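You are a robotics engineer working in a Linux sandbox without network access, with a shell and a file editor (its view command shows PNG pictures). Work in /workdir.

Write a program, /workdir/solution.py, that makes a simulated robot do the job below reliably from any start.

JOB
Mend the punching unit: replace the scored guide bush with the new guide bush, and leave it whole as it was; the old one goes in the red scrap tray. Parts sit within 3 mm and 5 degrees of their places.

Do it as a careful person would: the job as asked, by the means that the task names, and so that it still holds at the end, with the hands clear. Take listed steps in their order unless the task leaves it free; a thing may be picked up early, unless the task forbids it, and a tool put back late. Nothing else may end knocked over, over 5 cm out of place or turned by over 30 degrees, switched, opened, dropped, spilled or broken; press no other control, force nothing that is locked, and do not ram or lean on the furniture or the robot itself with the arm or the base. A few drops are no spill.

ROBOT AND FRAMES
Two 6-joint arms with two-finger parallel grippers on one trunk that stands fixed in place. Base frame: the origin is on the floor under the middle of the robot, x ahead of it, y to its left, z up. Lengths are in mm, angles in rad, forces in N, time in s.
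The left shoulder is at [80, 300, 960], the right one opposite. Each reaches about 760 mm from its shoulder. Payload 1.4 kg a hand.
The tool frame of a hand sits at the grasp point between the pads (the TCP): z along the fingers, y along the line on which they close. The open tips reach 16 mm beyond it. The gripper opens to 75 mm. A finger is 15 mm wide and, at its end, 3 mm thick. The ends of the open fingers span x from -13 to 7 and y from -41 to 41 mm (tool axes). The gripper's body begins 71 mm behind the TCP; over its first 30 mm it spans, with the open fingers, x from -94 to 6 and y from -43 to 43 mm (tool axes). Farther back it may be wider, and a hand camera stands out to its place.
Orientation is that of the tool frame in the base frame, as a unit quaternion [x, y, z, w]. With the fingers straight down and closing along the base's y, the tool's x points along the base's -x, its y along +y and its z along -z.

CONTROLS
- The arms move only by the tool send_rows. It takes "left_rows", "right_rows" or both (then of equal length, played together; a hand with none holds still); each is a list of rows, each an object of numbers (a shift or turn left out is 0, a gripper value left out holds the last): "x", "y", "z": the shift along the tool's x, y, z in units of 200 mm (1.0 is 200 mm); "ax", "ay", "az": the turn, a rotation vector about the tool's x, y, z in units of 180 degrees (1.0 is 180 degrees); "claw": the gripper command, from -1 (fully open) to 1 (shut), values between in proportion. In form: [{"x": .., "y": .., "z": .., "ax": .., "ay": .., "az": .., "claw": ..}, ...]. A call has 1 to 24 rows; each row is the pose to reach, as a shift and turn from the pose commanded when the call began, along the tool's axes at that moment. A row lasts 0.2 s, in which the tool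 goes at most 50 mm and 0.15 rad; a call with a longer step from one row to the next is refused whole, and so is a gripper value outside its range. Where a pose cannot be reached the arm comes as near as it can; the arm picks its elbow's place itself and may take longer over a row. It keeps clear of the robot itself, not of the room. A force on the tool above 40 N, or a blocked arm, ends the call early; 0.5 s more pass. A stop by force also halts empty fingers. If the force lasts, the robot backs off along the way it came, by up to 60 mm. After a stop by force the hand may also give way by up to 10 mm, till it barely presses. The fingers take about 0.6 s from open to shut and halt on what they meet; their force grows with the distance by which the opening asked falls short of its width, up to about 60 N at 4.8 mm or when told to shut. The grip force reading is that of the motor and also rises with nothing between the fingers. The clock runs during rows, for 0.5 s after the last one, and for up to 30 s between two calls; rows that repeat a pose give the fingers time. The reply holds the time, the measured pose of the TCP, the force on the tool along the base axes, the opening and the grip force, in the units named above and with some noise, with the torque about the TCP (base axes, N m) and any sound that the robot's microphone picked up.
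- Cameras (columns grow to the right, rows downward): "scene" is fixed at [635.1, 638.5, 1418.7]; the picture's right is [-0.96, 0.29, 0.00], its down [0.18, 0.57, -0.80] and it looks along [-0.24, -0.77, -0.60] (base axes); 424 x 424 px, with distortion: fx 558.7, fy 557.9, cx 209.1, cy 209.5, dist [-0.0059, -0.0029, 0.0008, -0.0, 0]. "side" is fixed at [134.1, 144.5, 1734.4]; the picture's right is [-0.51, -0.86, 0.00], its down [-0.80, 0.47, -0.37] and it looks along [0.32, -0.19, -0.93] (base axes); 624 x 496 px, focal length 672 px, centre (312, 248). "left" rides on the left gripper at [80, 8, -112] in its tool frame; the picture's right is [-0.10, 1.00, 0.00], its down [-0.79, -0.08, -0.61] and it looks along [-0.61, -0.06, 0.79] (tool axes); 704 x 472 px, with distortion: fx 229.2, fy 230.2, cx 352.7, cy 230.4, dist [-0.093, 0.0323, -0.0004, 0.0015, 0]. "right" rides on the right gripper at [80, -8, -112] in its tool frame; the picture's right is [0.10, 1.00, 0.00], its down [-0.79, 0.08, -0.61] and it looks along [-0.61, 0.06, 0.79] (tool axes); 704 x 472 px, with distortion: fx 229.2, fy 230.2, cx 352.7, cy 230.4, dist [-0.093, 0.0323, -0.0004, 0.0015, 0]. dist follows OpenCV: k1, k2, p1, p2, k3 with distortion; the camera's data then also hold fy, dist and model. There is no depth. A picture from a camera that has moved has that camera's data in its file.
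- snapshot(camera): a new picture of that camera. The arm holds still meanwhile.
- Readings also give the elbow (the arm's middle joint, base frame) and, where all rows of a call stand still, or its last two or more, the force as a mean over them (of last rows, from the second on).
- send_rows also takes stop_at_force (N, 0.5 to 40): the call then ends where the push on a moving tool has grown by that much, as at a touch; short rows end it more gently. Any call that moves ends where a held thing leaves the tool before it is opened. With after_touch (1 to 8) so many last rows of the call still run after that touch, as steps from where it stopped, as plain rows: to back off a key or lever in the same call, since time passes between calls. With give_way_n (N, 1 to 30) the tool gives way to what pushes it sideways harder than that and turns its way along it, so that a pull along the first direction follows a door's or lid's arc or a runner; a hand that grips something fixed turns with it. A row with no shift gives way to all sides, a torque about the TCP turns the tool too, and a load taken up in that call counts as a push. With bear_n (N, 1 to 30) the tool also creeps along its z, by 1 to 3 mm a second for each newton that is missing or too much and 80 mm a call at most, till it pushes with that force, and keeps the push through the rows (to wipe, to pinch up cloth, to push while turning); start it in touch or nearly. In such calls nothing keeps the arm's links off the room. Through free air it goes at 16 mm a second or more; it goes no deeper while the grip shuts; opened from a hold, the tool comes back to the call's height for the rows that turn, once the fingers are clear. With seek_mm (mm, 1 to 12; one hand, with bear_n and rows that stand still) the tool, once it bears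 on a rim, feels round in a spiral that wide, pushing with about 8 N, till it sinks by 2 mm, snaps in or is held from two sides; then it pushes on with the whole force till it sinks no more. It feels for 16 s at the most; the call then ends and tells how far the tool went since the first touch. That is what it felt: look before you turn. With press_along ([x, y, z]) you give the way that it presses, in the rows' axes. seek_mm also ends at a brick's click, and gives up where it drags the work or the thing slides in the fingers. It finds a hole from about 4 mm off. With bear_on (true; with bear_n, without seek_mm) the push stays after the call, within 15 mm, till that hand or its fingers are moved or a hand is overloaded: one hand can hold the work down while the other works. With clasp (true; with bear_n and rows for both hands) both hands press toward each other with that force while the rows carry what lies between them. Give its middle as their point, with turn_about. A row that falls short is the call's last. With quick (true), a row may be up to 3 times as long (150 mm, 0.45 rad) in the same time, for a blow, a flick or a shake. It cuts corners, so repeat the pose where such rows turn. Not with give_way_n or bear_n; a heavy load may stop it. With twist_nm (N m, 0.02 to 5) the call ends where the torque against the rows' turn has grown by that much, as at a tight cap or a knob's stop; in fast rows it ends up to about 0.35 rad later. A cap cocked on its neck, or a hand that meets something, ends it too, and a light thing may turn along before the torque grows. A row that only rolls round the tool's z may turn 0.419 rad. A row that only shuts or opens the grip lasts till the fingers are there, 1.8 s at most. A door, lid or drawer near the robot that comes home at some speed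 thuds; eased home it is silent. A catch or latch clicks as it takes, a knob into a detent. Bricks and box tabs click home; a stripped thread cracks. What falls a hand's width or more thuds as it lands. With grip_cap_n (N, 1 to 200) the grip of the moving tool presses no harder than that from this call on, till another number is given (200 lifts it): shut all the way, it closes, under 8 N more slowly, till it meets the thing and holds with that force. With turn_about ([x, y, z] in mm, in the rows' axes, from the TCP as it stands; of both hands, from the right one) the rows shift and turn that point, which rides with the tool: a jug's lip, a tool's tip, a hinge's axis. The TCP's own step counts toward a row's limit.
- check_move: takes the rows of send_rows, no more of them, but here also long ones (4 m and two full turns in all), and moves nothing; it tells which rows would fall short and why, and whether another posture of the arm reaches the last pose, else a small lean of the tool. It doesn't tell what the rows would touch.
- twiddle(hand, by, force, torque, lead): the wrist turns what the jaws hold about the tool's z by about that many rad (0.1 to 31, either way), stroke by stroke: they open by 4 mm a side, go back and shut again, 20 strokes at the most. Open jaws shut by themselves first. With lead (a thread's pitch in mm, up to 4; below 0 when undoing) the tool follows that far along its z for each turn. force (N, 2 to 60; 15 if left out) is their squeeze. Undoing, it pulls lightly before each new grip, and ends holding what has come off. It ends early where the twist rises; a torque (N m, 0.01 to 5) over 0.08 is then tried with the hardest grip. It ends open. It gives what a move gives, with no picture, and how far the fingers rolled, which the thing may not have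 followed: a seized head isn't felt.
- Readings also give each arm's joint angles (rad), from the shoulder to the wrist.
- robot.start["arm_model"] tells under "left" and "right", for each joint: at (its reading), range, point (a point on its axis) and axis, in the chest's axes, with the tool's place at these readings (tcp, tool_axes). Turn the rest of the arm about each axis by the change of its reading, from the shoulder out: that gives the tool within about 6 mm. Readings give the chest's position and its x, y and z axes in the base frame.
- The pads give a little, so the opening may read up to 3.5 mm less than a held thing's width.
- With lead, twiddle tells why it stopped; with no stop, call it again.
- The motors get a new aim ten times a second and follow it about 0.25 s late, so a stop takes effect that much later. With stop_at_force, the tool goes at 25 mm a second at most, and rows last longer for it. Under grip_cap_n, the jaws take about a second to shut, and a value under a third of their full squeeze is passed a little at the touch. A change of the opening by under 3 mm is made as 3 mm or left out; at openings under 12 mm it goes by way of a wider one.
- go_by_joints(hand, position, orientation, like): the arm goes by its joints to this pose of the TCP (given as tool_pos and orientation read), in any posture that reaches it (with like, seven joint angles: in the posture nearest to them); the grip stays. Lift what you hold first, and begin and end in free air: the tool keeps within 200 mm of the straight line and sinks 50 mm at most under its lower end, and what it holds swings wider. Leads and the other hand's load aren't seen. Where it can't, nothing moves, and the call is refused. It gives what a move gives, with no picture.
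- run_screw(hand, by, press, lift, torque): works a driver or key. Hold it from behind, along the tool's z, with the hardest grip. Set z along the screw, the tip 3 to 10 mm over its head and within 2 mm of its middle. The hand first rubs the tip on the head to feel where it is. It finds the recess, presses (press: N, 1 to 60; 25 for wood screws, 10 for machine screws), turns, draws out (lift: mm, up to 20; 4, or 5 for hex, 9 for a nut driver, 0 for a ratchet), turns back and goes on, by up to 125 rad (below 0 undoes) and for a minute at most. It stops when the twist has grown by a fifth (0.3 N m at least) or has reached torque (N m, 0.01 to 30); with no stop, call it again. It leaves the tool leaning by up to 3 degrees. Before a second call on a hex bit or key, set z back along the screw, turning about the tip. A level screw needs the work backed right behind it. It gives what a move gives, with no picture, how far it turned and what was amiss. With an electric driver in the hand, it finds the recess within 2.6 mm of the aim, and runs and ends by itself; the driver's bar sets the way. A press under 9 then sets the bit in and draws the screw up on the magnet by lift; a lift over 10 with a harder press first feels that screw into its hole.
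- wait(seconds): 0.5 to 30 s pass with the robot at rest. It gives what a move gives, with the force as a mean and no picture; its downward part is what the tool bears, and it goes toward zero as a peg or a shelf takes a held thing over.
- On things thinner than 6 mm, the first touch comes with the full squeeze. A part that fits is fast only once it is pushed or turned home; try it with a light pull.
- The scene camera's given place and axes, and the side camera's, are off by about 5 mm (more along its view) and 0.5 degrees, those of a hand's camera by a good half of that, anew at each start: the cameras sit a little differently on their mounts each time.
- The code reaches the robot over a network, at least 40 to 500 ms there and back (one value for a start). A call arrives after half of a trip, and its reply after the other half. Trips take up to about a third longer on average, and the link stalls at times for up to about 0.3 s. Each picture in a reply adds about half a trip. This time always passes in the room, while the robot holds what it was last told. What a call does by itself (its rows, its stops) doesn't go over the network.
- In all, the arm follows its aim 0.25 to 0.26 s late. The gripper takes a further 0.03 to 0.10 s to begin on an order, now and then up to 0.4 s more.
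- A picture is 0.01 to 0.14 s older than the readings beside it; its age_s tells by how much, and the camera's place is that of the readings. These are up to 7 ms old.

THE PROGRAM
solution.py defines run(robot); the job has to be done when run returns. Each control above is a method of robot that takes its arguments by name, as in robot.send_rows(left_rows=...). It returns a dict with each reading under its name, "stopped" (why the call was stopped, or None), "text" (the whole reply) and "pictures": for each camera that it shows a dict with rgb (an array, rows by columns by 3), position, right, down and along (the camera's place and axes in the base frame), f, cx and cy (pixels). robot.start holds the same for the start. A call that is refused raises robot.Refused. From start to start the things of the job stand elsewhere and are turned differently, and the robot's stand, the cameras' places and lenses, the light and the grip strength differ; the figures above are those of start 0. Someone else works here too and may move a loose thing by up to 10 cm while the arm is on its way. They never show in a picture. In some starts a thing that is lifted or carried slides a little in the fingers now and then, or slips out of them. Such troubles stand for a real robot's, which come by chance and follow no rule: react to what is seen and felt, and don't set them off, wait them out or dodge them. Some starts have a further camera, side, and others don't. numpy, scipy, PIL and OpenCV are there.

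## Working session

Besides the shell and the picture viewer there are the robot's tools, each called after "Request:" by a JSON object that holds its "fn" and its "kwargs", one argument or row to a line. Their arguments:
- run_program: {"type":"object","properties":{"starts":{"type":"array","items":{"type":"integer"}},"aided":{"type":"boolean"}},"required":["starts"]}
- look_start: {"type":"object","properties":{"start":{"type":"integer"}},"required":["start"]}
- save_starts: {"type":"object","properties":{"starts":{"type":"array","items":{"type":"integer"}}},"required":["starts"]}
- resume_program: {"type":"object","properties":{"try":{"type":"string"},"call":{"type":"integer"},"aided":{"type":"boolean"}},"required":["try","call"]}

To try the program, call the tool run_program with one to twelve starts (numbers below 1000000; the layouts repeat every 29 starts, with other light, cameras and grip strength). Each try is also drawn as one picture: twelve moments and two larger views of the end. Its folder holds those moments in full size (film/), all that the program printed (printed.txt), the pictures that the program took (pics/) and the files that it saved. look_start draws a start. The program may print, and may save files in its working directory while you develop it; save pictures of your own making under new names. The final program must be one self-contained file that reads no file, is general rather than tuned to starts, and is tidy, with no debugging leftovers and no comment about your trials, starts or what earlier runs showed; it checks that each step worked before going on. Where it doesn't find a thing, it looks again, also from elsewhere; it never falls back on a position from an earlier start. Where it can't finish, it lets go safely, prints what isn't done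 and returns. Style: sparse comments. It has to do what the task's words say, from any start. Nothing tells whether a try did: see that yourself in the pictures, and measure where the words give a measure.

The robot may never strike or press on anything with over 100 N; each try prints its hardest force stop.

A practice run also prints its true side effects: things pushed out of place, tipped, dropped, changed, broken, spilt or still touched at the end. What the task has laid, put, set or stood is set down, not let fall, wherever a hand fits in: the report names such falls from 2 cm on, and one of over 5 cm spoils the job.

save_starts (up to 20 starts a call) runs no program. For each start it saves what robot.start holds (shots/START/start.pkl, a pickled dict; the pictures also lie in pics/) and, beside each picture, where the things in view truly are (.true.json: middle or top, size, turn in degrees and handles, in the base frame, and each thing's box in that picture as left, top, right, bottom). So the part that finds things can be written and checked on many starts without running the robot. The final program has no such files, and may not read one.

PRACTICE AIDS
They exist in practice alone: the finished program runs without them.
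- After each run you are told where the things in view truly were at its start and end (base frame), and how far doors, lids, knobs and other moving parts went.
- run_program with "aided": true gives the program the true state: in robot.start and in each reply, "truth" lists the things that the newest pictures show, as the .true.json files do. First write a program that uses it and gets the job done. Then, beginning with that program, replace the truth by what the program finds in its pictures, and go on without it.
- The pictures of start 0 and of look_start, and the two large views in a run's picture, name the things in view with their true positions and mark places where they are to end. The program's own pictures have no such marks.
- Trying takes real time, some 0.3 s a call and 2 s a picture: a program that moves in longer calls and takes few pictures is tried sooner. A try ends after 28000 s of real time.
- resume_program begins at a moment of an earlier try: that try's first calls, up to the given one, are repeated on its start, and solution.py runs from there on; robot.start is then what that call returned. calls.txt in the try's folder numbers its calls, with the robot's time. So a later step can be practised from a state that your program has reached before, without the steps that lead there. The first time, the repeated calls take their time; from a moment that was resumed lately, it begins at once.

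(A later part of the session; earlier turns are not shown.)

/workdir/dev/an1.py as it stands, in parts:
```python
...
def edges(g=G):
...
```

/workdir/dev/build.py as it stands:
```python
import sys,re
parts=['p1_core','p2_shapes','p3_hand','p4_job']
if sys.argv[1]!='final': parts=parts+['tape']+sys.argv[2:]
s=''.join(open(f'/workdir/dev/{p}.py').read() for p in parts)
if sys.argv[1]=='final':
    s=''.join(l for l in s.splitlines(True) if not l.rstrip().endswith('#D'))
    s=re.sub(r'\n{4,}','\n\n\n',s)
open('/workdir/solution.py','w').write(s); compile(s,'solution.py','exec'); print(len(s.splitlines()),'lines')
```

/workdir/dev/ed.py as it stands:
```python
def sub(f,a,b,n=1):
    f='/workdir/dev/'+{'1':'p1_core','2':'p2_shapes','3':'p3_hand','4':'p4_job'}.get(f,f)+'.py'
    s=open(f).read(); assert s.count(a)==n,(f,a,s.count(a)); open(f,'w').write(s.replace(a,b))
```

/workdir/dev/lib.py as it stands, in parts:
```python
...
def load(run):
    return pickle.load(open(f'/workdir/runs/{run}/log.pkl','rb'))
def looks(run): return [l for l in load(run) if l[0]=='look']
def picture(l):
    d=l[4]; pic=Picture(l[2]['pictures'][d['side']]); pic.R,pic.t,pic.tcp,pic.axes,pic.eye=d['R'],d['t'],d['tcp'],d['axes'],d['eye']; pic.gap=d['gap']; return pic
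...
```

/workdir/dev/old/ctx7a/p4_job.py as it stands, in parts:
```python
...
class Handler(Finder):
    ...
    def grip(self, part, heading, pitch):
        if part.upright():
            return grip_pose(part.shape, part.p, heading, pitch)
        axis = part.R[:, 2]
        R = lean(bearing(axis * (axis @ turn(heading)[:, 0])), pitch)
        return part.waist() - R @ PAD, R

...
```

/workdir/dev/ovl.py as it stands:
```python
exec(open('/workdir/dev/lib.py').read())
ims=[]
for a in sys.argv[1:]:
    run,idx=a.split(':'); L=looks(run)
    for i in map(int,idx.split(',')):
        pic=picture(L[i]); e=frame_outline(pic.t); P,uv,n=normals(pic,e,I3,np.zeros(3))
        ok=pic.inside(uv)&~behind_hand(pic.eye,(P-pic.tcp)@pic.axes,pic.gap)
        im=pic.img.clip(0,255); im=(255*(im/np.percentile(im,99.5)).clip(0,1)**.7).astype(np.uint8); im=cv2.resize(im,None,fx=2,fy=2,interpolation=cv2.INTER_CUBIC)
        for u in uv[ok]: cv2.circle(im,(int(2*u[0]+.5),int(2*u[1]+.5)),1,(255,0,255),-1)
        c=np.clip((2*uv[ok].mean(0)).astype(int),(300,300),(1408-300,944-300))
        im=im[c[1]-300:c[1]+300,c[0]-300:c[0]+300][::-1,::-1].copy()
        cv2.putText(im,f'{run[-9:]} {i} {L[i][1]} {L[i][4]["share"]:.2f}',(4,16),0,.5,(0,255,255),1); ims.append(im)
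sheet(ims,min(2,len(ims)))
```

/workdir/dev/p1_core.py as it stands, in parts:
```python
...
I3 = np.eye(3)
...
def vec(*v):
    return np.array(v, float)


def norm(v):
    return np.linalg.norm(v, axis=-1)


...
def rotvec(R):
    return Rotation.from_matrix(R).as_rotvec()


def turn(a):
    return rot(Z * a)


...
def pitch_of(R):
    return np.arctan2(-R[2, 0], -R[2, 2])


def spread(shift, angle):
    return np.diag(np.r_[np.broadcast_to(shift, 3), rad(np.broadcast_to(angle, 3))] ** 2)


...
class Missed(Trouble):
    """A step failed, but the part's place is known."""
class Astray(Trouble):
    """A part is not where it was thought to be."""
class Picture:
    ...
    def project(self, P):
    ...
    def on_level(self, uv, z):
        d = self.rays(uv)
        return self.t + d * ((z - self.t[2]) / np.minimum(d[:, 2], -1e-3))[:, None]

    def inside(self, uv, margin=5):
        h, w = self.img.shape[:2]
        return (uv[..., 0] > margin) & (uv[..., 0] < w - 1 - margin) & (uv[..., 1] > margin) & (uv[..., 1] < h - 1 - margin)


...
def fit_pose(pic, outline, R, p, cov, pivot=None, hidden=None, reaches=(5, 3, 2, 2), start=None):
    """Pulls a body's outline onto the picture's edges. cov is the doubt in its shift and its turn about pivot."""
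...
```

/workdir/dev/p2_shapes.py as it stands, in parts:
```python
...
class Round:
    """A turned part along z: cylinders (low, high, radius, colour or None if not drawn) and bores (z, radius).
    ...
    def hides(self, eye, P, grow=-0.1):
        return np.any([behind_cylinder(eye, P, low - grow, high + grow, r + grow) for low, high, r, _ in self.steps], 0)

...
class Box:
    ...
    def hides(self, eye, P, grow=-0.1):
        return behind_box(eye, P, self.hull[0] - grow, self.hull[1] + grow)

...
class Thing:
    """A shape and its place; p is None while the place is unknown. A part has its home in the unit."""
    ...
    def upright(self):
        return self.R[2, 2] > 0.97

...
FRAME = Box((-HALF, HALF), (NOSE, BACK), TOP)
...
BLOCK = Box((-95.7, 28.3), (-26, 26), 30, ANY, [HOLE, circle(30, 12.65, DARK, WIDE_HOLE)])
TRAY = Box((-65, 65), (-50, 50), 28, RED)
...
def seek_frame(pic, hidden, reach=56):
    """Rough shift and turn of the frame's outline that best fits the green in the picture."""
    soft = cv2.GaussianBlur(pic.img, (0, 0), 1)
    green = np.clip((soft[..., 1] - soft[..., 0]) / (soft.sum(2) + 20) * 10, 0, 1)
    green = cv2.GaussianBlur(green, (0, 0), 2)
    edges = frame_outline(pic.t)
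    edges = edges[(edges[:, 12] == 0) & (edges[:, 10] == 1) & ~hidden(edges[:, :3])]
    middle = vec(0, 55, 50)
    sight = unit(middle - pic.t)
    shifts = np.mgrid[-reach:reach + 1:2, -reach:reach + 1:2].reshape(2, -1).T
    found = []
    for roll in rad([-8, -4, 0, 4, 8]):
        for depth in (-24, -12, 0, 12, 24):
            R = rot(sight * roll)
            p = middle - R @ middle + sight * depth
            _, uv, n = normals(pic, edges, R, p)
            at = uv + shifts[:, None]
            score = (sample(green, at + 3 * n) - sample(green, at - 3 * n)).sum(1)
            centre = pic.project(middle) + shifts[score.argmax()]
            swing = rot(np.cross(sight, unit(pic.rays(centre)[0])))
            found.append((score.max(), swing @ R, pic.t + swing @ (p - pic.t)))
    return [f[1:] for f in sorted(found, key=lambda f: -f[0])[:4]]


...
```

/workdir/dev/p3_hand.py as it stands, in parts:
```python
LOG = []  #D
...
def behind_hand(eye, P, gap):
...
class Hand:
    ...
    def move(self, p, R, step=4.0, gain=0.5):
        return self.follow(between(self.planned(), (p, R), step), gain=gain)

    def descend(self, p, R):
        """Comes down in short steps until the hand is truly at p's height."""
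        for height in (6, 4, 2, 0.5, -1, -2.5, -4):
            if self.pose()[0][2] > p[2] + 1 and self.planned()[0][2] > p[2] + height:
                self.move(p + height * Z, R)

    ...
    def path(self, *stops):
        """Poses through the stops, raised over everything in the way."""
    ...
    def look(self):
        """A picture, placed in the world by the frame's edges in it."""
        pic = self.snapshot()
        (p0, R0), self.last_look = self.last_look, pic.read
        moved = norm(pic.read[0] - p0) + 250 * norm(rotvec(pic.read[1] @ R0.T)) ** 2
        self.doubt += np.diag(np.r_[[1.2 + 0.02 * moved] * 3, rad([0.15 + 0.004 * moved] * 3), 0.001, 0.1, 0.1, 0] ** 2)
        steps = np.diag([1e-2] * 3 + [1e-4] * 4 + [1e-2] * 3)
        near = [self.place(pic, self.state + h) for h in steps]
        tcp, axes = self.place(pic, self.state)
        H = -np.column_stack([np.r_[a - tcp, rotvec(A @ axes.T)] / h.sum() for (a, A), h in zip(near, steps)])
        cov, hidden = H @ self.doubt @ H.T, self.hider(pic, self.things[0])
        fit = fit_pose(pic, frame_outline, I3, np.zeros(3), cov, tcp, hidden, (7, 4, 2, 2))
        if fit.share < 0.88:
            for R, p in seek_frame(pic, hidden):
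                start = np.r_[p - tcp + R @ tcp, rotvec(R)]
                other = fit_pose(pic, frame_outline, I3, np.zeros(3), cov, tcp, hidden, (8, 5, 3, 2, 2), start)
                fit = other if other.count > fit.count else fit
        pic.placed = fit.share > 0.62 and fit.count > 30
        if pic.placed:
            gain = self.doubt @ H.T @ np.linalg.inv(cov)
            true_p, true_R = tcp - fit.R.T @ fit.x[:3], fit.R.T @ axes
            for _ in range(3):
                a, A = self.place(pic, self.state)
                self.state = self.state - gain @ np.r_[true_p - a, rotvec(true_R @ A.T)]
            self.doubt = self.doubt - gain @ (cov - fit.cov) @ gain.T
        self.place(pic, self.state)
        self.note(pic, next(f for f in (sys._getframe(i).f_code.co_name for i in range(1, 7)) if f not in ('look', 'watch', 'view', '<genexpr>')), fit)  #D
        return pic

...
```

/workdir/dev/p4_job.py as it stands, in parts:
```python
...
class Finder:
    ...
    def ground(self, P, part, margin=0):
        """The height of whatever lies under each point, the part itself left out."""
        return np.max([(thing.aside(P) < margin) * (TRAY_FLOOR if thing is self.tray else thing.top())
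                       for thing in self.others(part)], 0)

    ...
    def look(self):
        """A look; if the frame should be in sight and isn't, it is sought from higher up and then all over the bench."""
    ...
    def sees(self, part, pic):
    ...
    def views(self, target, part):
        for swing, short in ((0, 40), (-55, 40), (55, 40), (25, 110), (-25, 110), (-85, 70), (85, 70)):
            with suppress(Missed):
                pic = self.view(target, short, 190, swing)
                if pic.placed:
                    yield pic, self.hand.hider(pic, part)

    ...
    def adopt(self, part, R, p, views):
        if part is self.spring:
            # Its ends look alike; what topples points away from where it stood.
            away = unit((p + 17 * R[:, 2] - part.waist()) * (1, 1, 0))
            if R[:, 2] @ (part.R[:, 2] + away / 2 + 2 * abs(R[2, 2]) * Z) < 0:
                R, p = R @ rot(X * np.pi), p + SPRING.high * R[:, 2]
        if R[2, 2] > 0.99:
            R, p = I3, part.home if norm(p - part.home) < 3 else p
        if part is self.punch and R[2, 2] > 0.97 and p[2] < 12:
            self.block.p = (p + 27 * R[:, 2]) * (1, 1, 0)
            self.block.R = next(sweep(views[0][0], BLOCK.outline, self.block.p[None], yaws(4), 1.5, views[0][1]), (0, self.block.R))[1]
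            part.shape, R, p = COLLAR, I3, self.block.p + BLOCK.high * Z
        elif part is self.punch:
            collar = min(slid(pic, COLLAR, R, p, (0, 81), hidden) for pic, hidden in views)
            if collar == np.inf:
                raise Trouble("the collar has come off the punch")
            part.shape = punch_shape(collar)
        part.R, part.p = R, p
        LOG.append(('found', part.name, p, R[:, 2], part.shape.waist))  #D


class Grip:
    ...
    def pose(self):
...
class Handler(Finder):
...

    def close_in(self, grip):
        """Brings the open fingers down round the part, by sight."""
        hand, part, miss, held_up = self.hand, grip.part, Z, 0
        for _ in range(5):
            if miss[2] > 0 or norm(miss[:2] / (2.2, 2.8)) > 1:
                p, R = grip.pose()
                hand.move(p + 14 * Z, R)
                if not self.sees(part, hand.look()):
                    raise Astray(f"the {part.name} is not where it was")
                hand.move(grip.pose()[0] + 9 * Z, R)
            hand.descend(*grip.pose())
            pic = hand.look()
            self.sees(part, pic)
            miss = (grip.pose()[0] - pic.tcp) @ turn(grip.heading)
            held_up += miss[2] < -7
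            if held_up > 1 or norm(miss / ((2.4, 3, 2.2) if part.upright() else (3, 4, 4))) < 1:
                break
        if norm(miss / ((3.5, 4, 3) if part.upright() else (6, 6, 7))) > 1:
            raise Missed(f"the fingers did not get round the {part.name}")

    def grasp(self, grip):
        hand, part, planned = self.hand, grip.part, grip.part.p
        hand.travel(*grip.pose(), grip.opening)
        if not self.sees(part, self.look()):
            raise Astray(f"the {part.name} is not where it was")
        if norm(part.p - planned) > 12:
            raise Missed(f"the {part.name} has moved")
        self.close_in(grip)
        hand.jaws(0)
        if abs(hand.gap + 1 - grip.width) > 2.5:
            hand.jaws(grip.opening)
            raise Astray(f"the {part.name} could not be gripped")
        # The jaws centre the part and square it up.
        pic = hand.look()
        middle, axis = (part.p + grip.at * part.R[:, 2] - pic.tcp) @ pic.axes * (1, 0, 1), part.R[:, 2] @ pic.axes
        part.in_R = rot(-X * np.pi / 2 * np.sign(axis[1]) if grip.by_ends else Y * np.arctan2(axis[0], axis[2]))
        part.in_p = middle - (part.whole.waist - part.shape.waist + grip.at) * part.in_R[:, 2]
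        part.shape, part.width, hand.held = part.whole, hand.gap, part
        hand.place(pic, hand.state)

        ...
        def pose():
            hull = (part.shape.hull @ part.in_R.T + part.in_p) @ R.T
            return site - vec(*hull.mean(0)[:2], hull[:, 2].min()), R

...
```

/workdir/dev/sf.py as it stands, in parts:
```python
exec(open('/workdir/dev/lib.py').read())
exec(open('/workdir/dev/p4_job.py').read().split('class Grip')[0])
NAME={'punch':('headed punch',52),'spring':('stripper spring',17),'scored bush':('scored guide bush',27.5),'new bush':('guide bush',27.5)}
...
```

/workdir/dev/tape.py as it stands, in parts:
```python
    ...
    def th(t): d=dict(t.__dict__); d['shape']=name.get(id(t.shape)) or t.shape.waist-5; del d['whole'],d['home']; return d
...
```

View /tmp/v.png

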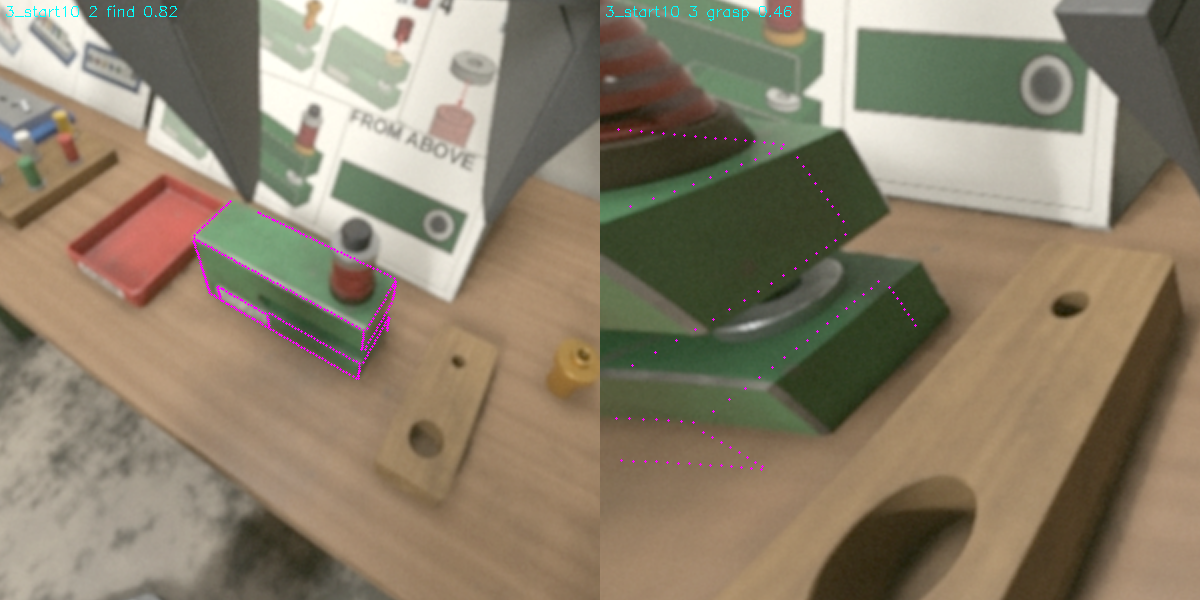

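```bash
cd /workdir; python3 - <<'E'
exec(open('/workdir/dev/ed.py').read())
sub('2','''    edges = edges[(edges[:, 12] == 0) & (edges[:, 10] == 1) & ~hidden(edges[:, :3])]
    middle = vec(0, 55, 50)
''','''    edges = edges[(edges[:, 12] == 0) & (edges[:, 10] == 1) & ~hidden(edges[:, :3]) & pic.inside(pic.project(edges[:, :3]))]
    if len(edges) < 8:
        return []
    middle = edges[:, :3].mean(0)
''')
E
cat > dev/unp.py <<'E'
exec(open('/workdir/dev/lib.py').read())
import os
out=[]
for r in sorted(glob.glob('/workdir/runs/0[23][0-9]_*')):
    r=r.split('/')[-1]
    if r<'027' or not os.path.exists(f'/workdir/runs/{r}/log.pkl'): continue
    for i,l in enumerate(looks(r)):
        d=l[4]
        if l[1]=='lookout' or (d['share']>.62 and d['count']>30): continue
        out.append((r,i,l))
pickle.dump(out,open('/tmp/unp.pkl','wb')); print(len(out))
E
python3 dev/unp.py
cat > dev/unp2.py <<'E'
exec(open('/workdir/dev/lib.py').read())
SH={'frame':FRAME,'tool block':BLOCK,'scrap tray':TRAY}
for r,i,l in pickle.load(open('/tmp/unp.pkl','rb')):
    d=l[4]; pic=picture(l); th=[]
    for n,(R,p) in d['things'].items():
        if p is None or n=='frame': continue
        t=Thing(n,SH.get(n) or Round(d['steps'][n])); t.R,t.p=R,p; th.append(t)
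    hidden=lambda P: behind_hand(pic.eye,(P-pic.tcp)@pic.axes,pic.gap)|np.any([t.hides(pic.t,P) for t in th],0)
    cov=spread(7,1.5); tcp=pic.tcp
    fit = fit_pose(pic, frame_outline, I3, np.zeros(3), cov, tcp, hidden, (7, 4, 2, 2))
    for R, p in seek_frame(pic, hidden):
        start = np.r_[p - tcp + R @ tcp, rotvec(R)]
        other = fit_pose(pic, frame_outline, I3, np.zeros(3), cov, tcp, hidden, (8, 5, 3, 2, 2), start)
        fit = other if other.count > fit.count else fit
    if d['count']>0 or fit.count>0: print(r[1:3]+r[9:],i,l[1],f"{d['share']:.2f}/{d['count']} -> {fit.share:.2f}/{fit.count}",*([fit.x[:3].round(),np.degrees(fit.x[3:]).round()] if fit.share>.55 else []),'p%d'%np.degrees(pitch_of(pic.axes)))
E
python3 dev/unp2.py
```

```text
138
2718 91 inspect 0.97/30 -> 0.97/30 [2. 2. 0.] [ 0.  0. -0.] p24
2740 50 lay 0.40/89 -> 0.57/132 [  9. -12.  -1.] [-1. -5.  2.] p-34
2740 51 lay 0.56/130 -> 0.58/135 [  9. -11.  -0.] [-1. -5.  2.] p-34
2740 52 release 0.45/105 -> 0.54/128 p-36
282 52 recover 1.00/29 -> 1.00/29 [ 2. -3.  0.] [ 1.  0. -0.] p28
282 53 recover 1.00/25 -> 1.00/25 [ 4. -2.  2.] [-0. -0.  0.] p23
282 62 recover 0.14/26 -> 0.00/0 p14
282 70 recover 0.91/29 -> 0.91/29 [-1. -3.  2.] [1. 1. 0.] p14
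2827 46 lift 1.00/16 -> 1.00/16 [-1. -1. -0.] [ 0.  0. -0.] p22
289 46 recover 0.81/21 -> 0.81/21 [ 1. -3.  0.] [-0. -0. -0.] p14
289 92 release 0.57/70 -> 0.72/76 [-8. -9. -2.] [ 0. -0. -4.] p69
291 39 views 0.58/194 -> 0.58/191 [ -2. -18.  -0.] [ 1.  1. -1.] p14
291 46 views 0.23/23 -> 0.89/24 [-1. -1.  1.] [-0.  0. -1.] p24
291 67 views 0.89/25 -> 0.89/25 [-0. -1.  0.] [-0.  0. -1.] p24
2912 50 views 1.00/26 -> 1.00/26 [ 2. -3.  1.] [-0. -0. -0.] p24
2912 68 views 1.00/22 -> 1.00/22 [ 2. -2. -1.] [-0. -0. -0.] p24
2918 73 lay 0.52/55 -> 0.59/64 [ 6.  4. -2.] [ 1. -2.  0.] p27
2918 74 release 0.51/50 -> 0.74/78 [ 14.   6. -13.] [ 1. -0. -0.] p27
2918 81 views 0.07/21 -> 0.00/0 p29
2918 82 views 0.09/20 -> 1.00/11 [-2.  1.  1.] [0. 0. 1.] p27
2918 120 views 0.04/11 -> 0.00/0 p29
2918 121 views 0.09/7 -> 0.00/0 p27
2918 126 views 1.00/30 -> 1.00/30 [ 3.  0. -0.] [ 0.  1. -0.] p14
2920 44 views 0.59/63 -> 0.52/60 p18
2920 76 lay 0.53/145 -> 0.32/90 p-31
2920 124 grasp 0.61/119 -> 0.43/85 p17
2927 12 tip_depth 0.96/24 -> 0.54/27 p18
2927 87 grasp 1.00/21 -> 1.00/21 [-2. -0.  1.] [-0.  0. -0.] p18
2927 89 grasp 0.96/26 -> 0.96/27 [ 1. -1. -3.] [-1.  0. -1.] p18
296 46 views 0.53/151 -> 0.65/191 [-1. -3.  1.] [ 0. -1. -0.] p17
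3047 10 bring 0.41/9 -> 0.86/12 [-3. -3.  1.] [-0. -0. -0.] p25
3047 12 bring 1.00/22 -> 1.00/22 [ 1. -2.  1.] [-0.  1.  0.] p25
3047 13 thread 0.09/9 -> 0.96/25 [-1. -4.  2.] [-0.  1. -0.] p24
3047 14 tip_depth 0.96/25 -> 0.96/25 [-0. -4.  2.] [-0.  1. -0.] p25
3047 15 tip_depth 0.96/27 -> 0.96/27 [-0. -4.  1.] [-0.  1. -0.] p25
3047 16 lower_collar 0.66/25 -> 0.88/38 [-0. -5. -3.] [ 0.  2. -1.] p26
3047 86 grasp 1.00/13 -> 1.00/13 [ 0. -1.  0.] [-0.  0.  0.] p30
3047 88 grasp 1.00/13 -> 1.00/13 [ 1. -3.  1.] [-0.  0.  1.] p30
3056 63 grasp 1.00/30 -> 1.00/30 [-2. -2. -0.] [ 0. -0. -0.] p18
3161 33 bring 0.50/55 -> 0.80/94 [1. 7. 4.] [ 1. -0. -0.] p23
3161 34 release 0.26/41 -> 0.61/77 [ 33.  15. -13.] [ 1. -0.  0.] p24
3161 35 check 0.33/31 -> 0.71/73 [-1.  7.  4.] [ 1. -3. -0.] p25
3168 44 views 1.00/14 -> 1.00/13 [ 1. -3.  0.] [-1. -0. -0.] p14
3168 50 grasp 0.06/19 -> 0.00/0 p0
3168 51 close_in 0.52/36 -> 0.00/0 p-1
3168 52 close_in 0.17/21 -> 0.00/0 p-2
3168 53 close_in 0.29/23 -> 0.00/0 p-3
3168 54 close_in 0.36/40 -> 0.00/0 p-3
3168 55 close_in 0.48/32 -> 0.00/0 p-3
3168 56 close_in 0.25/26 -> 0.00/0 p-3
3168 57 close_in 0.18/20 -> 0.00/0 p-3
3168 58 close_in 0.28/28 -> 0.00/0 p-3
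3168 59 close_in 0.34/36 -> 0.00/0 p-3
3168 60 close_in 0.30/25 -> 0.00/0 p-3
3168 61 grasp 0.08/27 -> 0.00/0 p-1
3168 62 close_in 0.28/32 -> 0.00/0 p-1
3168 63 close_in 0.31/33 -> 0.00/0 p-2
3168 64 close_in 0.39/47 -> 0.00/0 p-2
3168 65 close_in 0.18/19 -> 0.00/0 p-2
3168 66 close_in 0.29/27 -> 0.00/0 p-2
3168 67 close_in 0.19/23 -> 0.00/0 p-3
3168 68 close_in 0.19/23 -> 0.00/0 p-3
3168 69 close_in 0.48/50 -> 0.00/0 p-3
3168 70 close_in 0.15/18 -> 0.00/0 p-3
3168 71 close_in 0.35/41 -> 0.00/0 p-3
3213 13 views 0.89/16 -> 0.86/18 [0. 2. 1.] [-0. -0. -0.] p14
3213 18 close_in 0.82/14 -> 0.86/24 [-1. -2. -6.] [-1. -0. -1.] p15
3213 19 grasp 0.89/17 -> 0.89/17 [1. 1. 2.] [ 0. -0.  0.] p15
3213 20 lay 0.49/17 -> 0.04/1 p-55
3213 22 lay 1.00/15 -> 0.15/4 p-56
3213 23 lay 0.19/35 -> 0.14/15 p-56
3213 24 release 0.45/22 -> 0.39/20 p-56
3213 33 run 0.31/88 -> 0.24/68 p0
3213 34 run 0.35/100 -> 0.34/97 p0
3213 36 views 0.14/20 -> 0.00/0 p15
3213 39 grasp 0.02/2 -> 0.00/0 p15
3213 40 close_in 0.02/2 -> 0.00/0 p14
3213 41 close_in 0.15/14 -> 0.00/0 p14
3213 42 close_in 0.26/9 -> 0.00/0 p13
3213 43 close_in 0.14/6 -> 0.00/0 p13
3213 44 close_in 0.04/5 -> 0.00/0 p13
3213 45 close_in 0.20/16 -> 0.00/0 p12
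3213 47 close_in 0.03/2 -> 0.00/0 p13
3213 48 close_in 0.06/7 -> 0.00/0 p13
3213 49 close_in 0.38/12 -> 0.00/0 p13
3213 51 close_in 0.07/8 -> 0.00/0 p17
3213 53 grasp 0.21/20 -> 0.00/0 p15
3213 55 lay 0.36/61 -> 0.40/59 p86
3213 56 release 0.29/43 -> 0.37/56 p86
3213 65 run 0.40/113 -> 0.39/110 p-1
3213 66 run 0.38/104 -> 0.38/104 p-2
3213 73 close_in 0.79/22 -> 0.86/24 [-1.  0.  3.] [-1. -0. -0.] p15
3213 74 grasp 0.75/21 -> 0.89/25 [-2.  0.  3.] [-1. -0. -0.] p15
3213 75 lay 0.40/32 -> 0.36/28 p84
3213 77 lay 0.25/32 -> 0.21/25 p85
3213 78 lay 0.48/46 -> 0.36/35 p86
3213 79 release 0.43/45 -> 0.50/41 p86
3213 97 lay 0.39/45 -> 0.28/38 p78
3213 99 lay 0.36/31 -> 0.37/32 p80
3213 100 lay 0.38/48 -> 0.36/50 p81
3213 101 release 0.42/52 -> 0.32/46 p82
3213 104 views 0.47/77 -> 0.86/78 [ 0. -4.  8.] [ 1.  0. -1.] p17
3213 114 views 0.04/12 -> 0.00/0 p14
3213 119 views 0.43/139 -> 0.82/137 [-1. -3. -1.] [-1.  1. -0.] p14
3213 125 close_in 0.81/17 -> 0.90/19 [-1.  1.  0.] [-0. -0. -0.] p14
3213 126 close_in 1.00/9 -> 1.00/9 [-0.  0.  1.] [ 0. -0.  0.] p14
3213 127 grasp 1.00/9 -> 0.80/8 [-0.  1.  2.] [ 0. -0.  0.] p15
3213 128 lay 0.38/31 -> 0.38/28 p84
3213 130 lay 0.27/32 -> 0.19/21 p85
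3213 131 lay 0.50/44 -> 0.70/57 [-4.  4. 14.] [ 2. -1.  1.] p86
3213 132 release 0.52/47 -> 0.81/68 [-4.  5. 14.] [ 2. -1.  2.] p86
3224 17 lay 0.14/15 -> 0.18/10 p86
3224 49 lay 0.07/16 -> 0.13/8 p84
3224 51 lay 0.11/20 -> 0.10/6 p84
3224 71 lay 0.22/28 -> 0.27/14 p84
3224 73 lay 0.16/18 -> 0.28/15 p84
3224 89 grasp 0.32/42 -> 0.17/13 p34
3224 93 grasp 0.53/9 -> 0.00/0 p51
328 77 grasp 0.61/93 -> 0.68/105 [  6.   7. -15.] [-1. -5. -0.] p-9
3310 3 grasp 0.46/48 -> 0.87/117 [ 8. -9.  2.] [-0.  0. -0.] p18
338 47 lay 0.52/66 -> 0.60/65 [ 2. -1. -3.] [ 1.  1. -2.] p87
338 49 release 0.41/75 -> 0.48/88 p87
```

```bash
cd /workdir; python3 dev/ovl.py 031_start61:33,34
```

```text
(no output)
```

View /tmp/v.png

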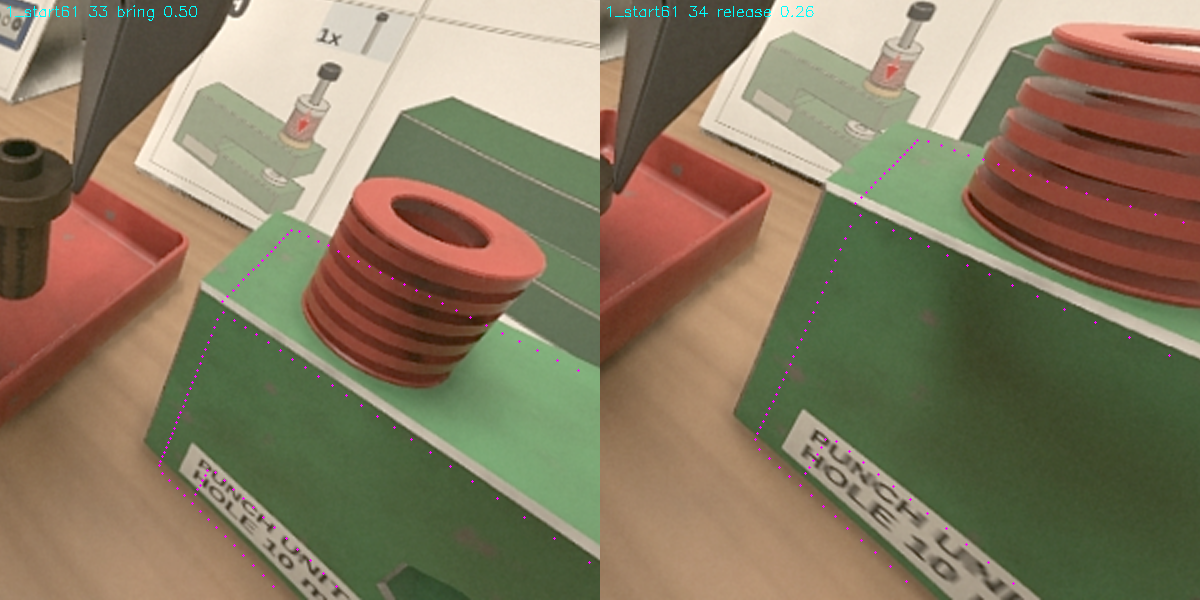

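```bash
cd /workdir; python3 - <<'E'
exec(open('/workdir/dev/ed.py').read())
sub('3','''        pic.placed = fit.share > 0.62 and fit.count > 30
''','''        surprise = fit.x @ np.linalg.solve(cov, fit.x)
        pic.placed = fit.share > (0.62 if surprise < 50 else 0.76) and fit.count > 30
''')
sub('3','''if f not in ('look', 'watch', 'view', '<genexpr>')), fit)  #D
''','''if f not in ('look', 'watch', 'view', '<genexpr>')), fit); pic.log['surprise'] = surprise  #D
''')
s=open('/workdir/dev/p4_job.py').read()
a=s.index('    def close_in(self, grip):'); b=s.index('    def grasp(self, grip):')
s=s[:a]+'''    def close_in(self, grip):
        """Brings the open fingers down round the part, by sight. A miss that repeats is allowed for."""
        hand, part, axes = self.hand, grip.part, turn(grip.heading)
        miss, drift, held_up = Z, np.zeros(3), 0
        for k in range(5):
            R = grip.pose()[1]
            if miss[2] > 0 or norm(miss[:2] / (2.2, 2.8)) > 1:
                hand.move(grip.pose()[0] + drift + 14 * Z, R)
                if not self.sees(part, hand.look()):
                    raise Astray(f"the {part.name} is not where it was")
                hand.move(grip.pose()[0] + drift + 9 * Z, R)
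            hand.descend(grip.pose()[0] + drift, R)
            pic = hand.look()
            self.sees(part, pic)
            miss = (grip.pose()[0] - pic.tcp) @ axes
            LOG.append(('miss', part.name, k, miss))  #D
            held_up += miss[2] < -7
            if held_up > 1 or norm(miss / ((2.4, 3, 2.2) if part.upright() else (3, 4, 4))) < 1:
                break
            if k:
                drift = np.clip(drift + 0.7 * axes @ miss, (-5, -5, 0), (5, 5, 0))
        if norm(miss / ((3.5, 4, 3) if part.upright() else (6, 6, 7))) > 1:
            raise Missed(f"the fingers did not get round the {part.name}")

'''+s[b:]
open('/workdir/dev/p4_job.py','w').write(s)
sub('4','''            R, p = I3, part.home if norm(p - part.home) < 3 else p
''','''            pic, R, level = views[-1][0], I3, self.ground(p, part, -2)
            if norm(p - part.home) < 3:
                p = part.home
            elif norm(p[:2]) > 10 and abs(p[2] - level) < 9:
                p = pic.on_level(pic.project(p), level)[0]
''')
E
python3 dev/build.py dev
```

```text
1679 lines
```

Request:
{"fn": "run_program", "kwargs": {
  "starts": [10,11,14,15,19,21,23,26],
  "aided": true
}}

```text
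start 10: the program ran to its end; ended at 404 s after 302 calls; force stops 0; side effects: none; picture: runs/034_start10/film.png
truly, at the start (base frame, mm): guide bush middle [536.0, -300.0, 767.0], turned 30.0 degrees; stripper spring middle [483.0, -122.0, 849.0], turned -90.0 degrees; spring collar middle [483.0, -122.0, 871.0], turned -90.0 degrees; headed punch middle [483.0, -122.0, 838.0], turned -90.0 degrees; scored guide bush middle [483.0, -122.0, 811.0], turned -90.0 degrees; red scrap tray top [473.0, 100.0, 744.0], turned -90.0 degrees; tool block middle [463.0, -215.0, 755.0], turned -90.0 degrees; scrap tray middle [473.0, 100.0, 754.0], turned -90.0 degrees; punching unit frame middle [483.0, -66.0, 781.0], turned -90.0 degrees; green plug gauge middle [449.0, 253.0, 773.0], turned -90.0 degrees; blue plug gauge middle [425.0, 297.0, 773.0], turned -90.0 degrees; red plug gauge middle [497.0, 253.0, 773.0], turned -90.0 degrees; white plug gauge middle [473.0, 297.0, 773.0], turned -90.0 degrees; gauge block middle [473.0, 275.0, 751.0], turned -90.0 degrees; yellow plug gauge middle [521.0, 297.0, 773.0], turned -90.0 degrees; leaflet middle [668.0, 18.0, 873.0], turned -92.0 degrees
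truly, at the end (base frame, mm): guide bush middle [483.0, -122.0, 811.0], turned 69.0 degrees; stripper spring middle [482.0, -122.0, 849.0], turned -88.0 degrees; spring collar middle [482.0, -122.0, 871.0], turned -89.0 degrees; headed punch middle [482.0, -122.0, 839.0], turned -91.0 degrees; scored guide bush middle [439.0, 80.0, 771.0], turned -67.0 degrees; red scrap tray top [473.0, 100.0, 744.0], turned -90.0 degrees; tool block middle [463.0, -215.0, 755.0], turned -90.0 degrees; blue plug gauge middle [425.0, 297.0, 773.0], turned -90.0 degrees; punching unit frame middle [483.0, -66.0, 781.0], turned -90.0 degrees; green plug gauge middle [449.0, 253.0, 773.0], turned -90.0 degrees; white plug gauge middle [473.0, 297.0, 773.0], turned -90.0 degrees; red plug gauge middle [497.0, 253.0, 773.0], turned -90.0 degrees; gauge block middle [473.0, 275.0, 751.0], turned -90.0 degrees; yellow plug gauge middle [521.0, 297.0, 773.0], turned -90.0 degrees; stamped bracket middle [417.0, 470.0, 751.0], turned -90.0 degrees; scrap tray middle [473.0, 100.0, 754.0], turned -90.0 degrees

start 11: the program ran to its end; ended at 494 s after 330 calls; force stops 0; side effects: none; picture: runs/034_start11/film.png
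truly, at the start (base frame, mm): guide bush middle [407.0, -126.0, 767.0], turned 147.0 degrees; stripper spring middle [483.0, -122.0, 849.0], turned -90.0 degrees; spring collar middle [483.0, -122.0, 871.0], turned -90.0 degrees; headed punch middle [483.0, -122.0, 838.0], turned -90.0 degrees; scored guide bush middle [483.0, -122.0, 811.0], turned -90.0 degrees; red scrap tray top [473.0, 100.0, 744.0], turned -90.0 degrees; tool block middle [463.0, -215.0, 755.0], turned -90.0 degrees; punching unit frame middle [483.0, -66.0, 781.0], turned -90.0 degrees; scrap tray middle [473.0, 100.0, 754.0], turned -90.0 degrees; green plug gauge middle [449.0, 253.0, 773.0], turned -90.0 degrees; blue plug gauge middle [425.0, 297.0, 773.0], turned -90.0 degrees; red plug gauge middle [497.0, 253.0, 773.0], turned -90.0 degrees; white plug gauge middle [473.0, 297.0, 773.0], turned -90.0 degrees; gauge block middle [473.0, 275.0, 751.0], turned -90.0 degrees; yellow plug gauge middle [521.0, 297.0, 773.0], turned -90.0 degrees; leaflet middle [677.0, -186.0, 873.0], turned -84.0 degrees
truly, at the end (base frame, mm): guide bush middle [483.0, -122.0, 811.0], turned 140.0 degrees; stripper spring middle [483.0, -123.0, 849.0], turned -86.0 degrees; spring collar middle [482.0, -122.0, 871.0], turned -88.0 degrees; headed punch middle [483.0, -122.0, 839.0], turned -96.0 degrees; scored guide bush middle [442.0, 80.0, 771.0], turned -66.0 degrees; red scrap tray top [473.0, 100.0, 744.0], turned -90.0 degrees; tool block middle [463.0, -215.0, 755.0], turned -90.0 degrees; blue plug gauge middle [425.0, 297.0, 773.0], turned -90.0 degrees; punching unit frame middle [483.0, -66.0, 781.0], turned -90.0 degrees; green plug gauge middle [449.0, 253.0, 773.0], turned -90.0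 degrees; white plug gauge middle [473.0, 297.0, 773.0], turned -90.0 degrees; red plug gauge middle [497.0, 253.0, 773.0], turned -90.0 degrees; gauge block middle [473.0, 275.0, 751.0], turned -90.0 degrees; yellow plug gauge middle [521.0, 297.0, 773.0], turned -90.0 degrees; stamped bracket middle [417.0, 470.0, 751.0], turned -90.0 degrees; leaflet middle [677.0, -186.0, 873.0], turned -84.0 degrees

start 14: the program ran to its end; ended at 120 s after 38 calls; force stops 0; side effects: none; picture: runs/034_start14/film.png
truly, at the start (base frame, mm): guide bush middle [469.0, -313.0, 767.0], turned -11.0 degrees; stripper spring middle [483.0, -122.0, 849.0], turned -90.0 degrees; spring collar middle [483.0, -122.0, 871.0], turned -90.0 degrees; headed punch middle [483.0, -122.0, 838.0], turned -90.0 degrees; scored guide bush middle [483.0, -122.0, 811.0], turned -90.0 degrees; red scrap tray top [473.0, 100.0, 744.0], turned -90.0 degrees; tool block middle [463.0, -215.0, 755.0], turned -90.0 degrees; punching unit frame middle [483.0, -66.0, 781.0], turned -90.0 degrees; scrap tray middle [473.0, 100.0, 754.0], turned -90.0 degrees; green plug gauge middle [449.0, 253.0, 773.0], turned -90.0 degrees; blue plug gauge middle [425.0, 297.0, 773.0], turned -90.0 degrees; red plug gauge middle [497.0, 253.0, 773.0], turned -90.0 degrees; white plug gauge middle [473.0, 297.0, 773.0], turned -90.0 degrees; gauge block middle [473.0, 275.0, 751.0], turned -90.0 degrees; yellow plug gauge middle [521.0, 297.0, 773.0], turned -90.0 degrees
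truly, at the end (base frame, mm): guide bush middle [469.0, -313.0, 767.0], turned -11.0 degrees; stripper spring middle [483.0, -122.0, 849.0], turned -90.0 degrees; spring collar middle [488.0, -171.0, 745.0], turned 94.0 degrees; headed punch middle [520.0, -349.0, 748.0], turned -178.0 degrees; scored guide bush middle [483.0, -122.0, 811.0], turned -90.0 degrees; red scrap tray top [473.0, 100.0, 744.0], turned -90.0 degrees; tool block middle [463.0, -216.0, 755.0], turned -90.0 degrees; punching unit frame middle [483.0, -66.0, 781.0], turned -90.0 degrees; blue plug gauge middle [425.0, 297.0, 773.0], turned -90.0 degrees; green plug gauge middle [449.0, 253.0, 773.0], turned -90.0 degrees; white plug gauge middle [473.0, 297.0, 773.0], turned -90.0 degrees; red plug gauge middle [497.0, 253.0, 773.0], turned -90.0 degrees; leaflet middle [696.0, -123.0, 873.0], turned -92.0 degrees; gauge block middle [473.0, 275.0, 751.0], turned -90.0 degrees; yellow plug gauge middle [521.0, 297.0, 773.0], turned -90.0 degrees; stamped bracket middle [417.0, 470.0, 751.0], turned -90.0 degrees
Trouble: the collar has come off the punch
Not done: take out the punch and its collar; take off the spring; put the scored bush in the scrap tray; fit the new bush; put back the spring; put back the punch and its collar

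start 15: the program ran to its end; ended at 676 s after 387 calls; force stops 0; side effects: none; picture: runs/034_start15/film.png
truly, at the start (base frame, mm): guide bush middle [420.0, -312.0, 767.0], turned 18.0 degrees; stripper spring middle [483.0, -122.0, 849.0], turned -90.0 degrees; spring collar middle [483.0, -122.0, 871.0], turned -90.0 degrees; headed punch middle [483.0, -122.0, 838.0], turned -90.0 degrees; scored guide bush middle [483.0, -122.0, 811.0], turned -90.0 degrees; red scrap tray top [473.0, 100.0, 744.0], turned -90.0 degrees; tool block middle [463.0, -215.0, 755.0], turned -90.0 degrees; punching unit frame middle [483.0, -66.0, 781.0], turned -90.0 degrees; scrap tray middle [473.0, 100.0, 754.0], turned -90.0 degrees; green plug gauge middle [449.0, 253.0, 773.0], turned -90.0 degrees; blue plug gauge middle [425.0, 297.0, 773.0], turned -90.0 degrees; red plug gauge middle [497.0, 253.0, 773.0], turned -90.0 degrees; white plug gauge middle [473.0, 297.0, 773.0], turned -90.0 degrees; gauge block middle [473.0, 275.0, 751.0], turned -90.0 degrees; yellow plug gauge middle [521.0, 297.0, 773.0], turned -90.0 degrees; leaflet middle [663.0, -85.0, 873.0], turned -88.0 degrees
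truly, at the end (base frame, mm): guide bush middle [483.0, -122.0, 811.0], turned 37.0 degrees; stripper spring middle [482.0, -121.0, 850.0], turned -84.0 degrees; spring collar middle [482.0, -122.0, 872.0], turned -83.0 degrees; headed punch middle [482.0, -122.0, 839.0], turned -87.0 degrees; scored guide bush middle [442.0, 78.0, 771.0], turned -61.0 degrees; red scrap tray top [473.0, 100.0, 744.0], turned -90.0 degrees; tool block middle [463.0, -215.0, 755.0], turned -90.0 degrees; blue plug gauge middle [425.0, 297.0, 773.0], turned -90.0 degrees; punching unit frame middle [483.0, -66.0, 781.0], turned -90.0 degrees; green plug gauge middle [449.0, 253.0, 773.0], turned -90.0 degrees; white plug gauge middle [473.0, 297.0, 773.0], turned -90.0 degrees; red plug gauge middle [497.0, 253.0, 773.0], turned -90.0 degrees; gauge block middle [473.0, 275.0, 751.0], turned -90.0 degrees; yellow plug gauge middle [521.0, 297.0, 773.0], turned -90.0 degrees; stamped bracket middle [417.0, 470.0, 751.0], turned -90.0 degrees; leaflet middle [663.0, -85.0, 873.0], turned -88.0 degrees

start 19: the program ran to its end; ended at 415 s after 302 calls; force stops 0; side effects: none; picture: runs/034_start19/film.png
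truly, at the start (base frame, mm): guide bush middle [517.0, -304.0, 767.0], turned 101.0 degrees; stripper spring middle [483.0, -122.0, 849.0], turned -90.0 degrees; spring collar middle [483.0, -122.0, 871.0], turned -90.0 degrees; headed punch middle [483.0, -122.0, 838.0], turned -90.0 degrees; scored guide bush middle [483.0, -122.0, 811.0], turned -90.0 degrees; red scrap tray top [473.0, 100.0, 744.0], turned -90.0 degrees; blue plug gauge middle [425.0, 297.0, 773.0], turned -90.0 degrees; green plug gauge middle [449.0, 253.0, 773.0], turned -90.0 degrees; white plug gauge middle [473.0, 297.0, 773.0], turned -90.0 degrees; red plug gauge middle [497.0, 253.0, 773.0], turned -90.0 degrees; tool block middle [463.0, -215.0, 755.0], turned -90.0 degrees; gauge block middle [473.0, 275.0, 751.0], turned -90.0 degrees; yellow plug gauge middle [521.0, 297.0, 773.0], turned -90.0 degrees; stamped bracket middle [417.0, 470.0, 751.0], turned -90.0 degrees; punching unit frame middle [483.0, -66.0, 781.0], turned -90.0 degrees; scrap tray middle [473.0, 100.0, 754.0], turned -90.0 degrees
truly, at the end (base frame, mm): guide bush middle [483.0, -122.0, 811.0], turned 125.0 degrees; stripper spring middle [482.0, -123.0, 849.0], turned -86.0 degrees; spring collar middle [482.0, -122.0, 871.0], turned -87.0 degrees; headed punch middle [482.0, -122.0, 839.0], turned -89.0 degrees; scored guide bush middle [447.0, 84.0, 771.0], turned -62.0 degrees; red scrap tray top [473.0, 100.0, 744.0], turned -90.0 degrees; tool block middle [463.0, -215.0, 755.0], turned -90.0 degrees; blue plug gauge middle [425.0, 297.0, 773.0], turned -90.0 degrees; punching unit frame middle [483.0, -67.0, 781.0], turned -90.0 degrees; green plug gauge middle [449.0, 253.0, 773.0], turned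 -90.0 degrees; white plug gauge middle [473.0, 297.0, 773.0], turned -90.0 degrees; red plug gauge middle [497.0, 253.0, 773.0], turned -90.0 degrees; gauge block middle [473.0, 275.0, 751.0], turned -90.0 degrees; yellow plug gauge middle [521.0, 297.0, 773.0], turned -90.0 degrees; stamped bracket middle [417.0, 470.0, 751.0], turned -90.0 degrees; leaflet middle [678.0, -146.0, 873.0], turned -86.0 degrees

start 21: the program ran to its end; ended at 492 s after 313 calls; force stops 0; side effects: none; picture: runs/034_start21/film.png
truly, at the start (base frame, mm): guide bush middle [459.0, -302.0, 767.0], turned -117.0 degrees; stripper spring middle [483.0, -122.0, 849.0], turned -90.0 degrees; spring collar middle [483.0, -122.0, 871.0], turned -90.0 degrees; headed punch middle [483.0, -122.0, 838.0], turned -90.0 degrees; scored guide bush middle [483.0, -122.0, 811.0], turned -90.0 degrees; red scrap tray top [473.0, 100.0, 744.0], turned -90.0 degrees; tool block middle [463.0, -215.0, 755.0], turned -90.0 degrees; punching unit frame middle [483.0, -66.0, 781.0], turned -90.0 degrees; scrap tray middle [473.0, 100.0, 754.0], turned -90.0 degrees; green plug gauge middle [449.0, 253.0, 773.0], turned -90.0 degrees; blue plug gauge middle [425.0, 297.0, 773.0], turned -90.0 degrees; red plug gauge middle [497.0, 253.0, 773.0], turned -90.0 degrees; white plug gauge middle [473.0, 297.0, 773.0], turned -90.0 degrees; gauge block middle [473.0, 275.0, 751.0], turned -90.0 degrees; leaflet middle [673.0, -139.0, 873.0], turned -92.0 degrees; yellow plug gauge middle [521.0, 297.0, 773.0], turned -90.0 degrees
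truly, at the end (base frame, mm): guide bush middle [483.0, -122.0, 812.0], turned -91.0 degrees; stripper spring middle [482.0, -121.0, 849.0], turned -86.0 degrees; spring collar middle [482.0, -122.0, 871.0], turned -88.0 degrees; headed punch middle [483.0, -122.0, 838.0], turned -91.0 degrees; scored guide bush middle [444.0, 81.0, 771.0], turned -61.0 degrees; red scrap tray top [473.0, 100.0, 744.0], turned -90.0 degrees; tool block middle [463.0, -215.0, 755.0], turned -90.0 degrees; punching unit frame middle [483.0, -67.0, 781.0], turned -90.0 degrees; blue plug gauge middle [425.0, 297.0, 773.0], turned -90.0 degrees; green plug gauge middle [449.0, 253.0, 773.0], turned -90.0 degrees; white plug gauge middle [473.0, 297.0, 773.0], turned -90.0 degrees; red plug gauge middle [497.0, 253.0, 773.0], turned -90.0 degrees; gauge block middle [473.0, 275.0, 751.0], turned -90.0 degrees; yellow plug gauge middle [521.0, 297.0, 773.0], turned -90.0 degrees; stamped bracket middle [417.0, 470.0, 751.0], turned -90.0 degrees; leaflet middle [673.0, -139.0, 873.0], turned -92.0 degrees

start 23: the program ran to its end; ended at 556 s after 404 calls; force stops 0; side effects: none; picture: runs/034_start23/film.png
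truly, at the start (base frame, mm): guide bush middle [404.0, -158.0, 767.0], turned 174.0 degrees; stripper spring middle [483.0, -122.0, 849.0], turned -90.0 degrees; spring collar middle [483.0, -122.0, 871.0], turned -90.0 degrees; headed punch middle [483.0, -122.0, 838.0], turned -90.0 degrees; scored guide bush middle [483.0, -122.0, 811.0], turned -90.0 degrees; red scrap tray top [473.0, 100.0, 744.0], turned -90.0 degrees; tool block middle [463.0, -215.0, 755.0], turned -90.0 degrees; punching unit frame middle [483.0, -66.0, 781.0], turned -90.0 degrees; scrap tray middle [473.0, 100.0, 754.0], turned -90.0 degrees; green plug gauge middle [449.0, 253.0, 773.0], turned -90.0 degrees; blue plug gauge middle [425.0, 297.0, 773.0], turned -90.0 degrees; red plug gauge middle [497.0, 253.0, 773.0], turned -90.0 degrees; white plug gauge middle [473.0, 297.0, 773.0], turned -90.0 degrees; gauge block middle [473.0, 275.0, 751.0], turned -90.0 degrees; yellow plug gauge middle [521.0, 297.0, 773.0], turned -90.0 degrees; leaflet middle [665.0, -18.0, 873.0], turned -92.0 degrees
truly, at the end (base frame, mm): guide bush middle [483.0, -122.0, 811.0], turned 172.0 degrees; stripper spring middle [483.0, -123.0, 849.0], turned -86.0 degrees; spring collar middle [482.0, -122.0, 871.0], turned -88.0 degrees; headed punch middle [483.0, -122.0, 838.0], turned -89.0 degrees; scored guide bush middle [440.0, 81.0, 771.0], turned -61.0 degrees; red scrap tray top [473.0, 100.0, 744.0], turned -90.0 degrees; tool block middle [462.0, -215.0, 755.0], turned -90.0 degrees; blue plug gauge middle [425.0, 297.0, 773.0], turned -90.0 degrees; punching unit frame middle [483.0, -66.0, 781.0], turned -90.0 degrees; green plug gauge middle [449.0, 253.0, 773.0], turned -90.0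 degrees; white plug gauge middle [473.0, 297.0, 773.0], turned -90.0 degrees; red plug gauge middle [497.0, 253.0, 773.0], turned -90.0 degrees; gauge block middle [473.0, 275.0, 751.0], turned -90.0 degrees; yellow plug gauge middle [521.0, 297.0, 773.0], turned -90.0 degrees; stamped bracket middle [417.0, 470.0, 751.0], turned -90.0 degrees; leaflet middle [665.0, -18.0, 873.0], turned -92.0 degrees

start 26: the program ran to its end; ended at 456 s after 336 calls; force stops 0; side effects: none; picture: runs/034_start26/film.png
truly, at the start (base frame, mm): guide bush middle [415.0, -130.0, 767.0], turned 41.0 degrees; stripper spring middle [483.0, -122.0, 849.0], turned -90.0 degrees; spring collar middle [483.0, -122.0, 871.0], turned -90.0 degrees; headed punch middle [483.0, -122.0, 838.0], turned -90.0 degrees; scored guide bush middle [483.0, -122.0, 811.0], turned -90.0 degrees; red scrap tray top [473.0, 100.0, 744.0], turned -90.0 degrees; blue plug gauge middle [425.0, 297.0, 773.0], turned -90.0 degrees; green plug gauge middle [449.0, 253.0, 773.0], turned -90.0 degrees; white plug gauge middle [473.0, 297.0, 773.0], turned -90.0 degrees; red plug gauge middle [497.0, 253.0, 773.0], turned -90.0 degrees; gauge block middle [473.0, 275.0, 751.0], turned -90.0 degrees; yellow plug gauge middle [521.0, 297.0, 773.0], turned -90.0 degrees; tool block middle [463.0, -215.0, 755.0], turned -90.0 degrees; punching unit frame middle [483.0, -66.0, 781.0], turned -90.0 degrees; stamped bracket middle [417.0, 470.0, 751.0], turned -90.0 degrees; scrap tray middle [473.0, 100.0, 754.0], turned -90.0 degrees
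truly, at the end (base frame, mm): guide bush middle [483.0, -122.0, 811.0], turned 51.0 degrees; stripper spring middle [482.0, -123.0, 849.0], turned -86.0 degrees; spring collar middle [482.0, -122.0, 871.0], turned -88.0 degrees; headed punch middle [483.0, -122.0, 838.0], turned -96.0 degrees; scored guide bush middle [443.0, 81.0, 771.0], turned -65.0 degrees; red scrap tray top [473.0, 100.0, 744.0], turned -90.0 degrees; blue plug gauge middle [425.0, 297.0, 773.0], turned -90.0 degrees; tool block middle [463.0, -215.0, 755.0], turned -90.0 degrees; punching unit frame middle [483.0, -67.0, 781.0], turned -90.0 degrees; green plug gauge middle [449.0, 253.0, 773.0], turned -90.0 degrees; white plug gauge middle [473.0, 297.0, 773.0], turned -90.0 degrees; red plug gauge middle [497.0, 253.0, 773.0], turned -90.0 degrees; gauge block middle [473.0, 275.0, 751.0], turned -90.0 degrees; yellow plug gauge middle [521.0, 297.0, 773.0], turned -90.0 degrees; stamped bracket middle [417.0, 470.0, 751.0], turned -90.0 degrees; leaflet middle [689.0, -121.0, 873.0], turned -88.0 degrees
```

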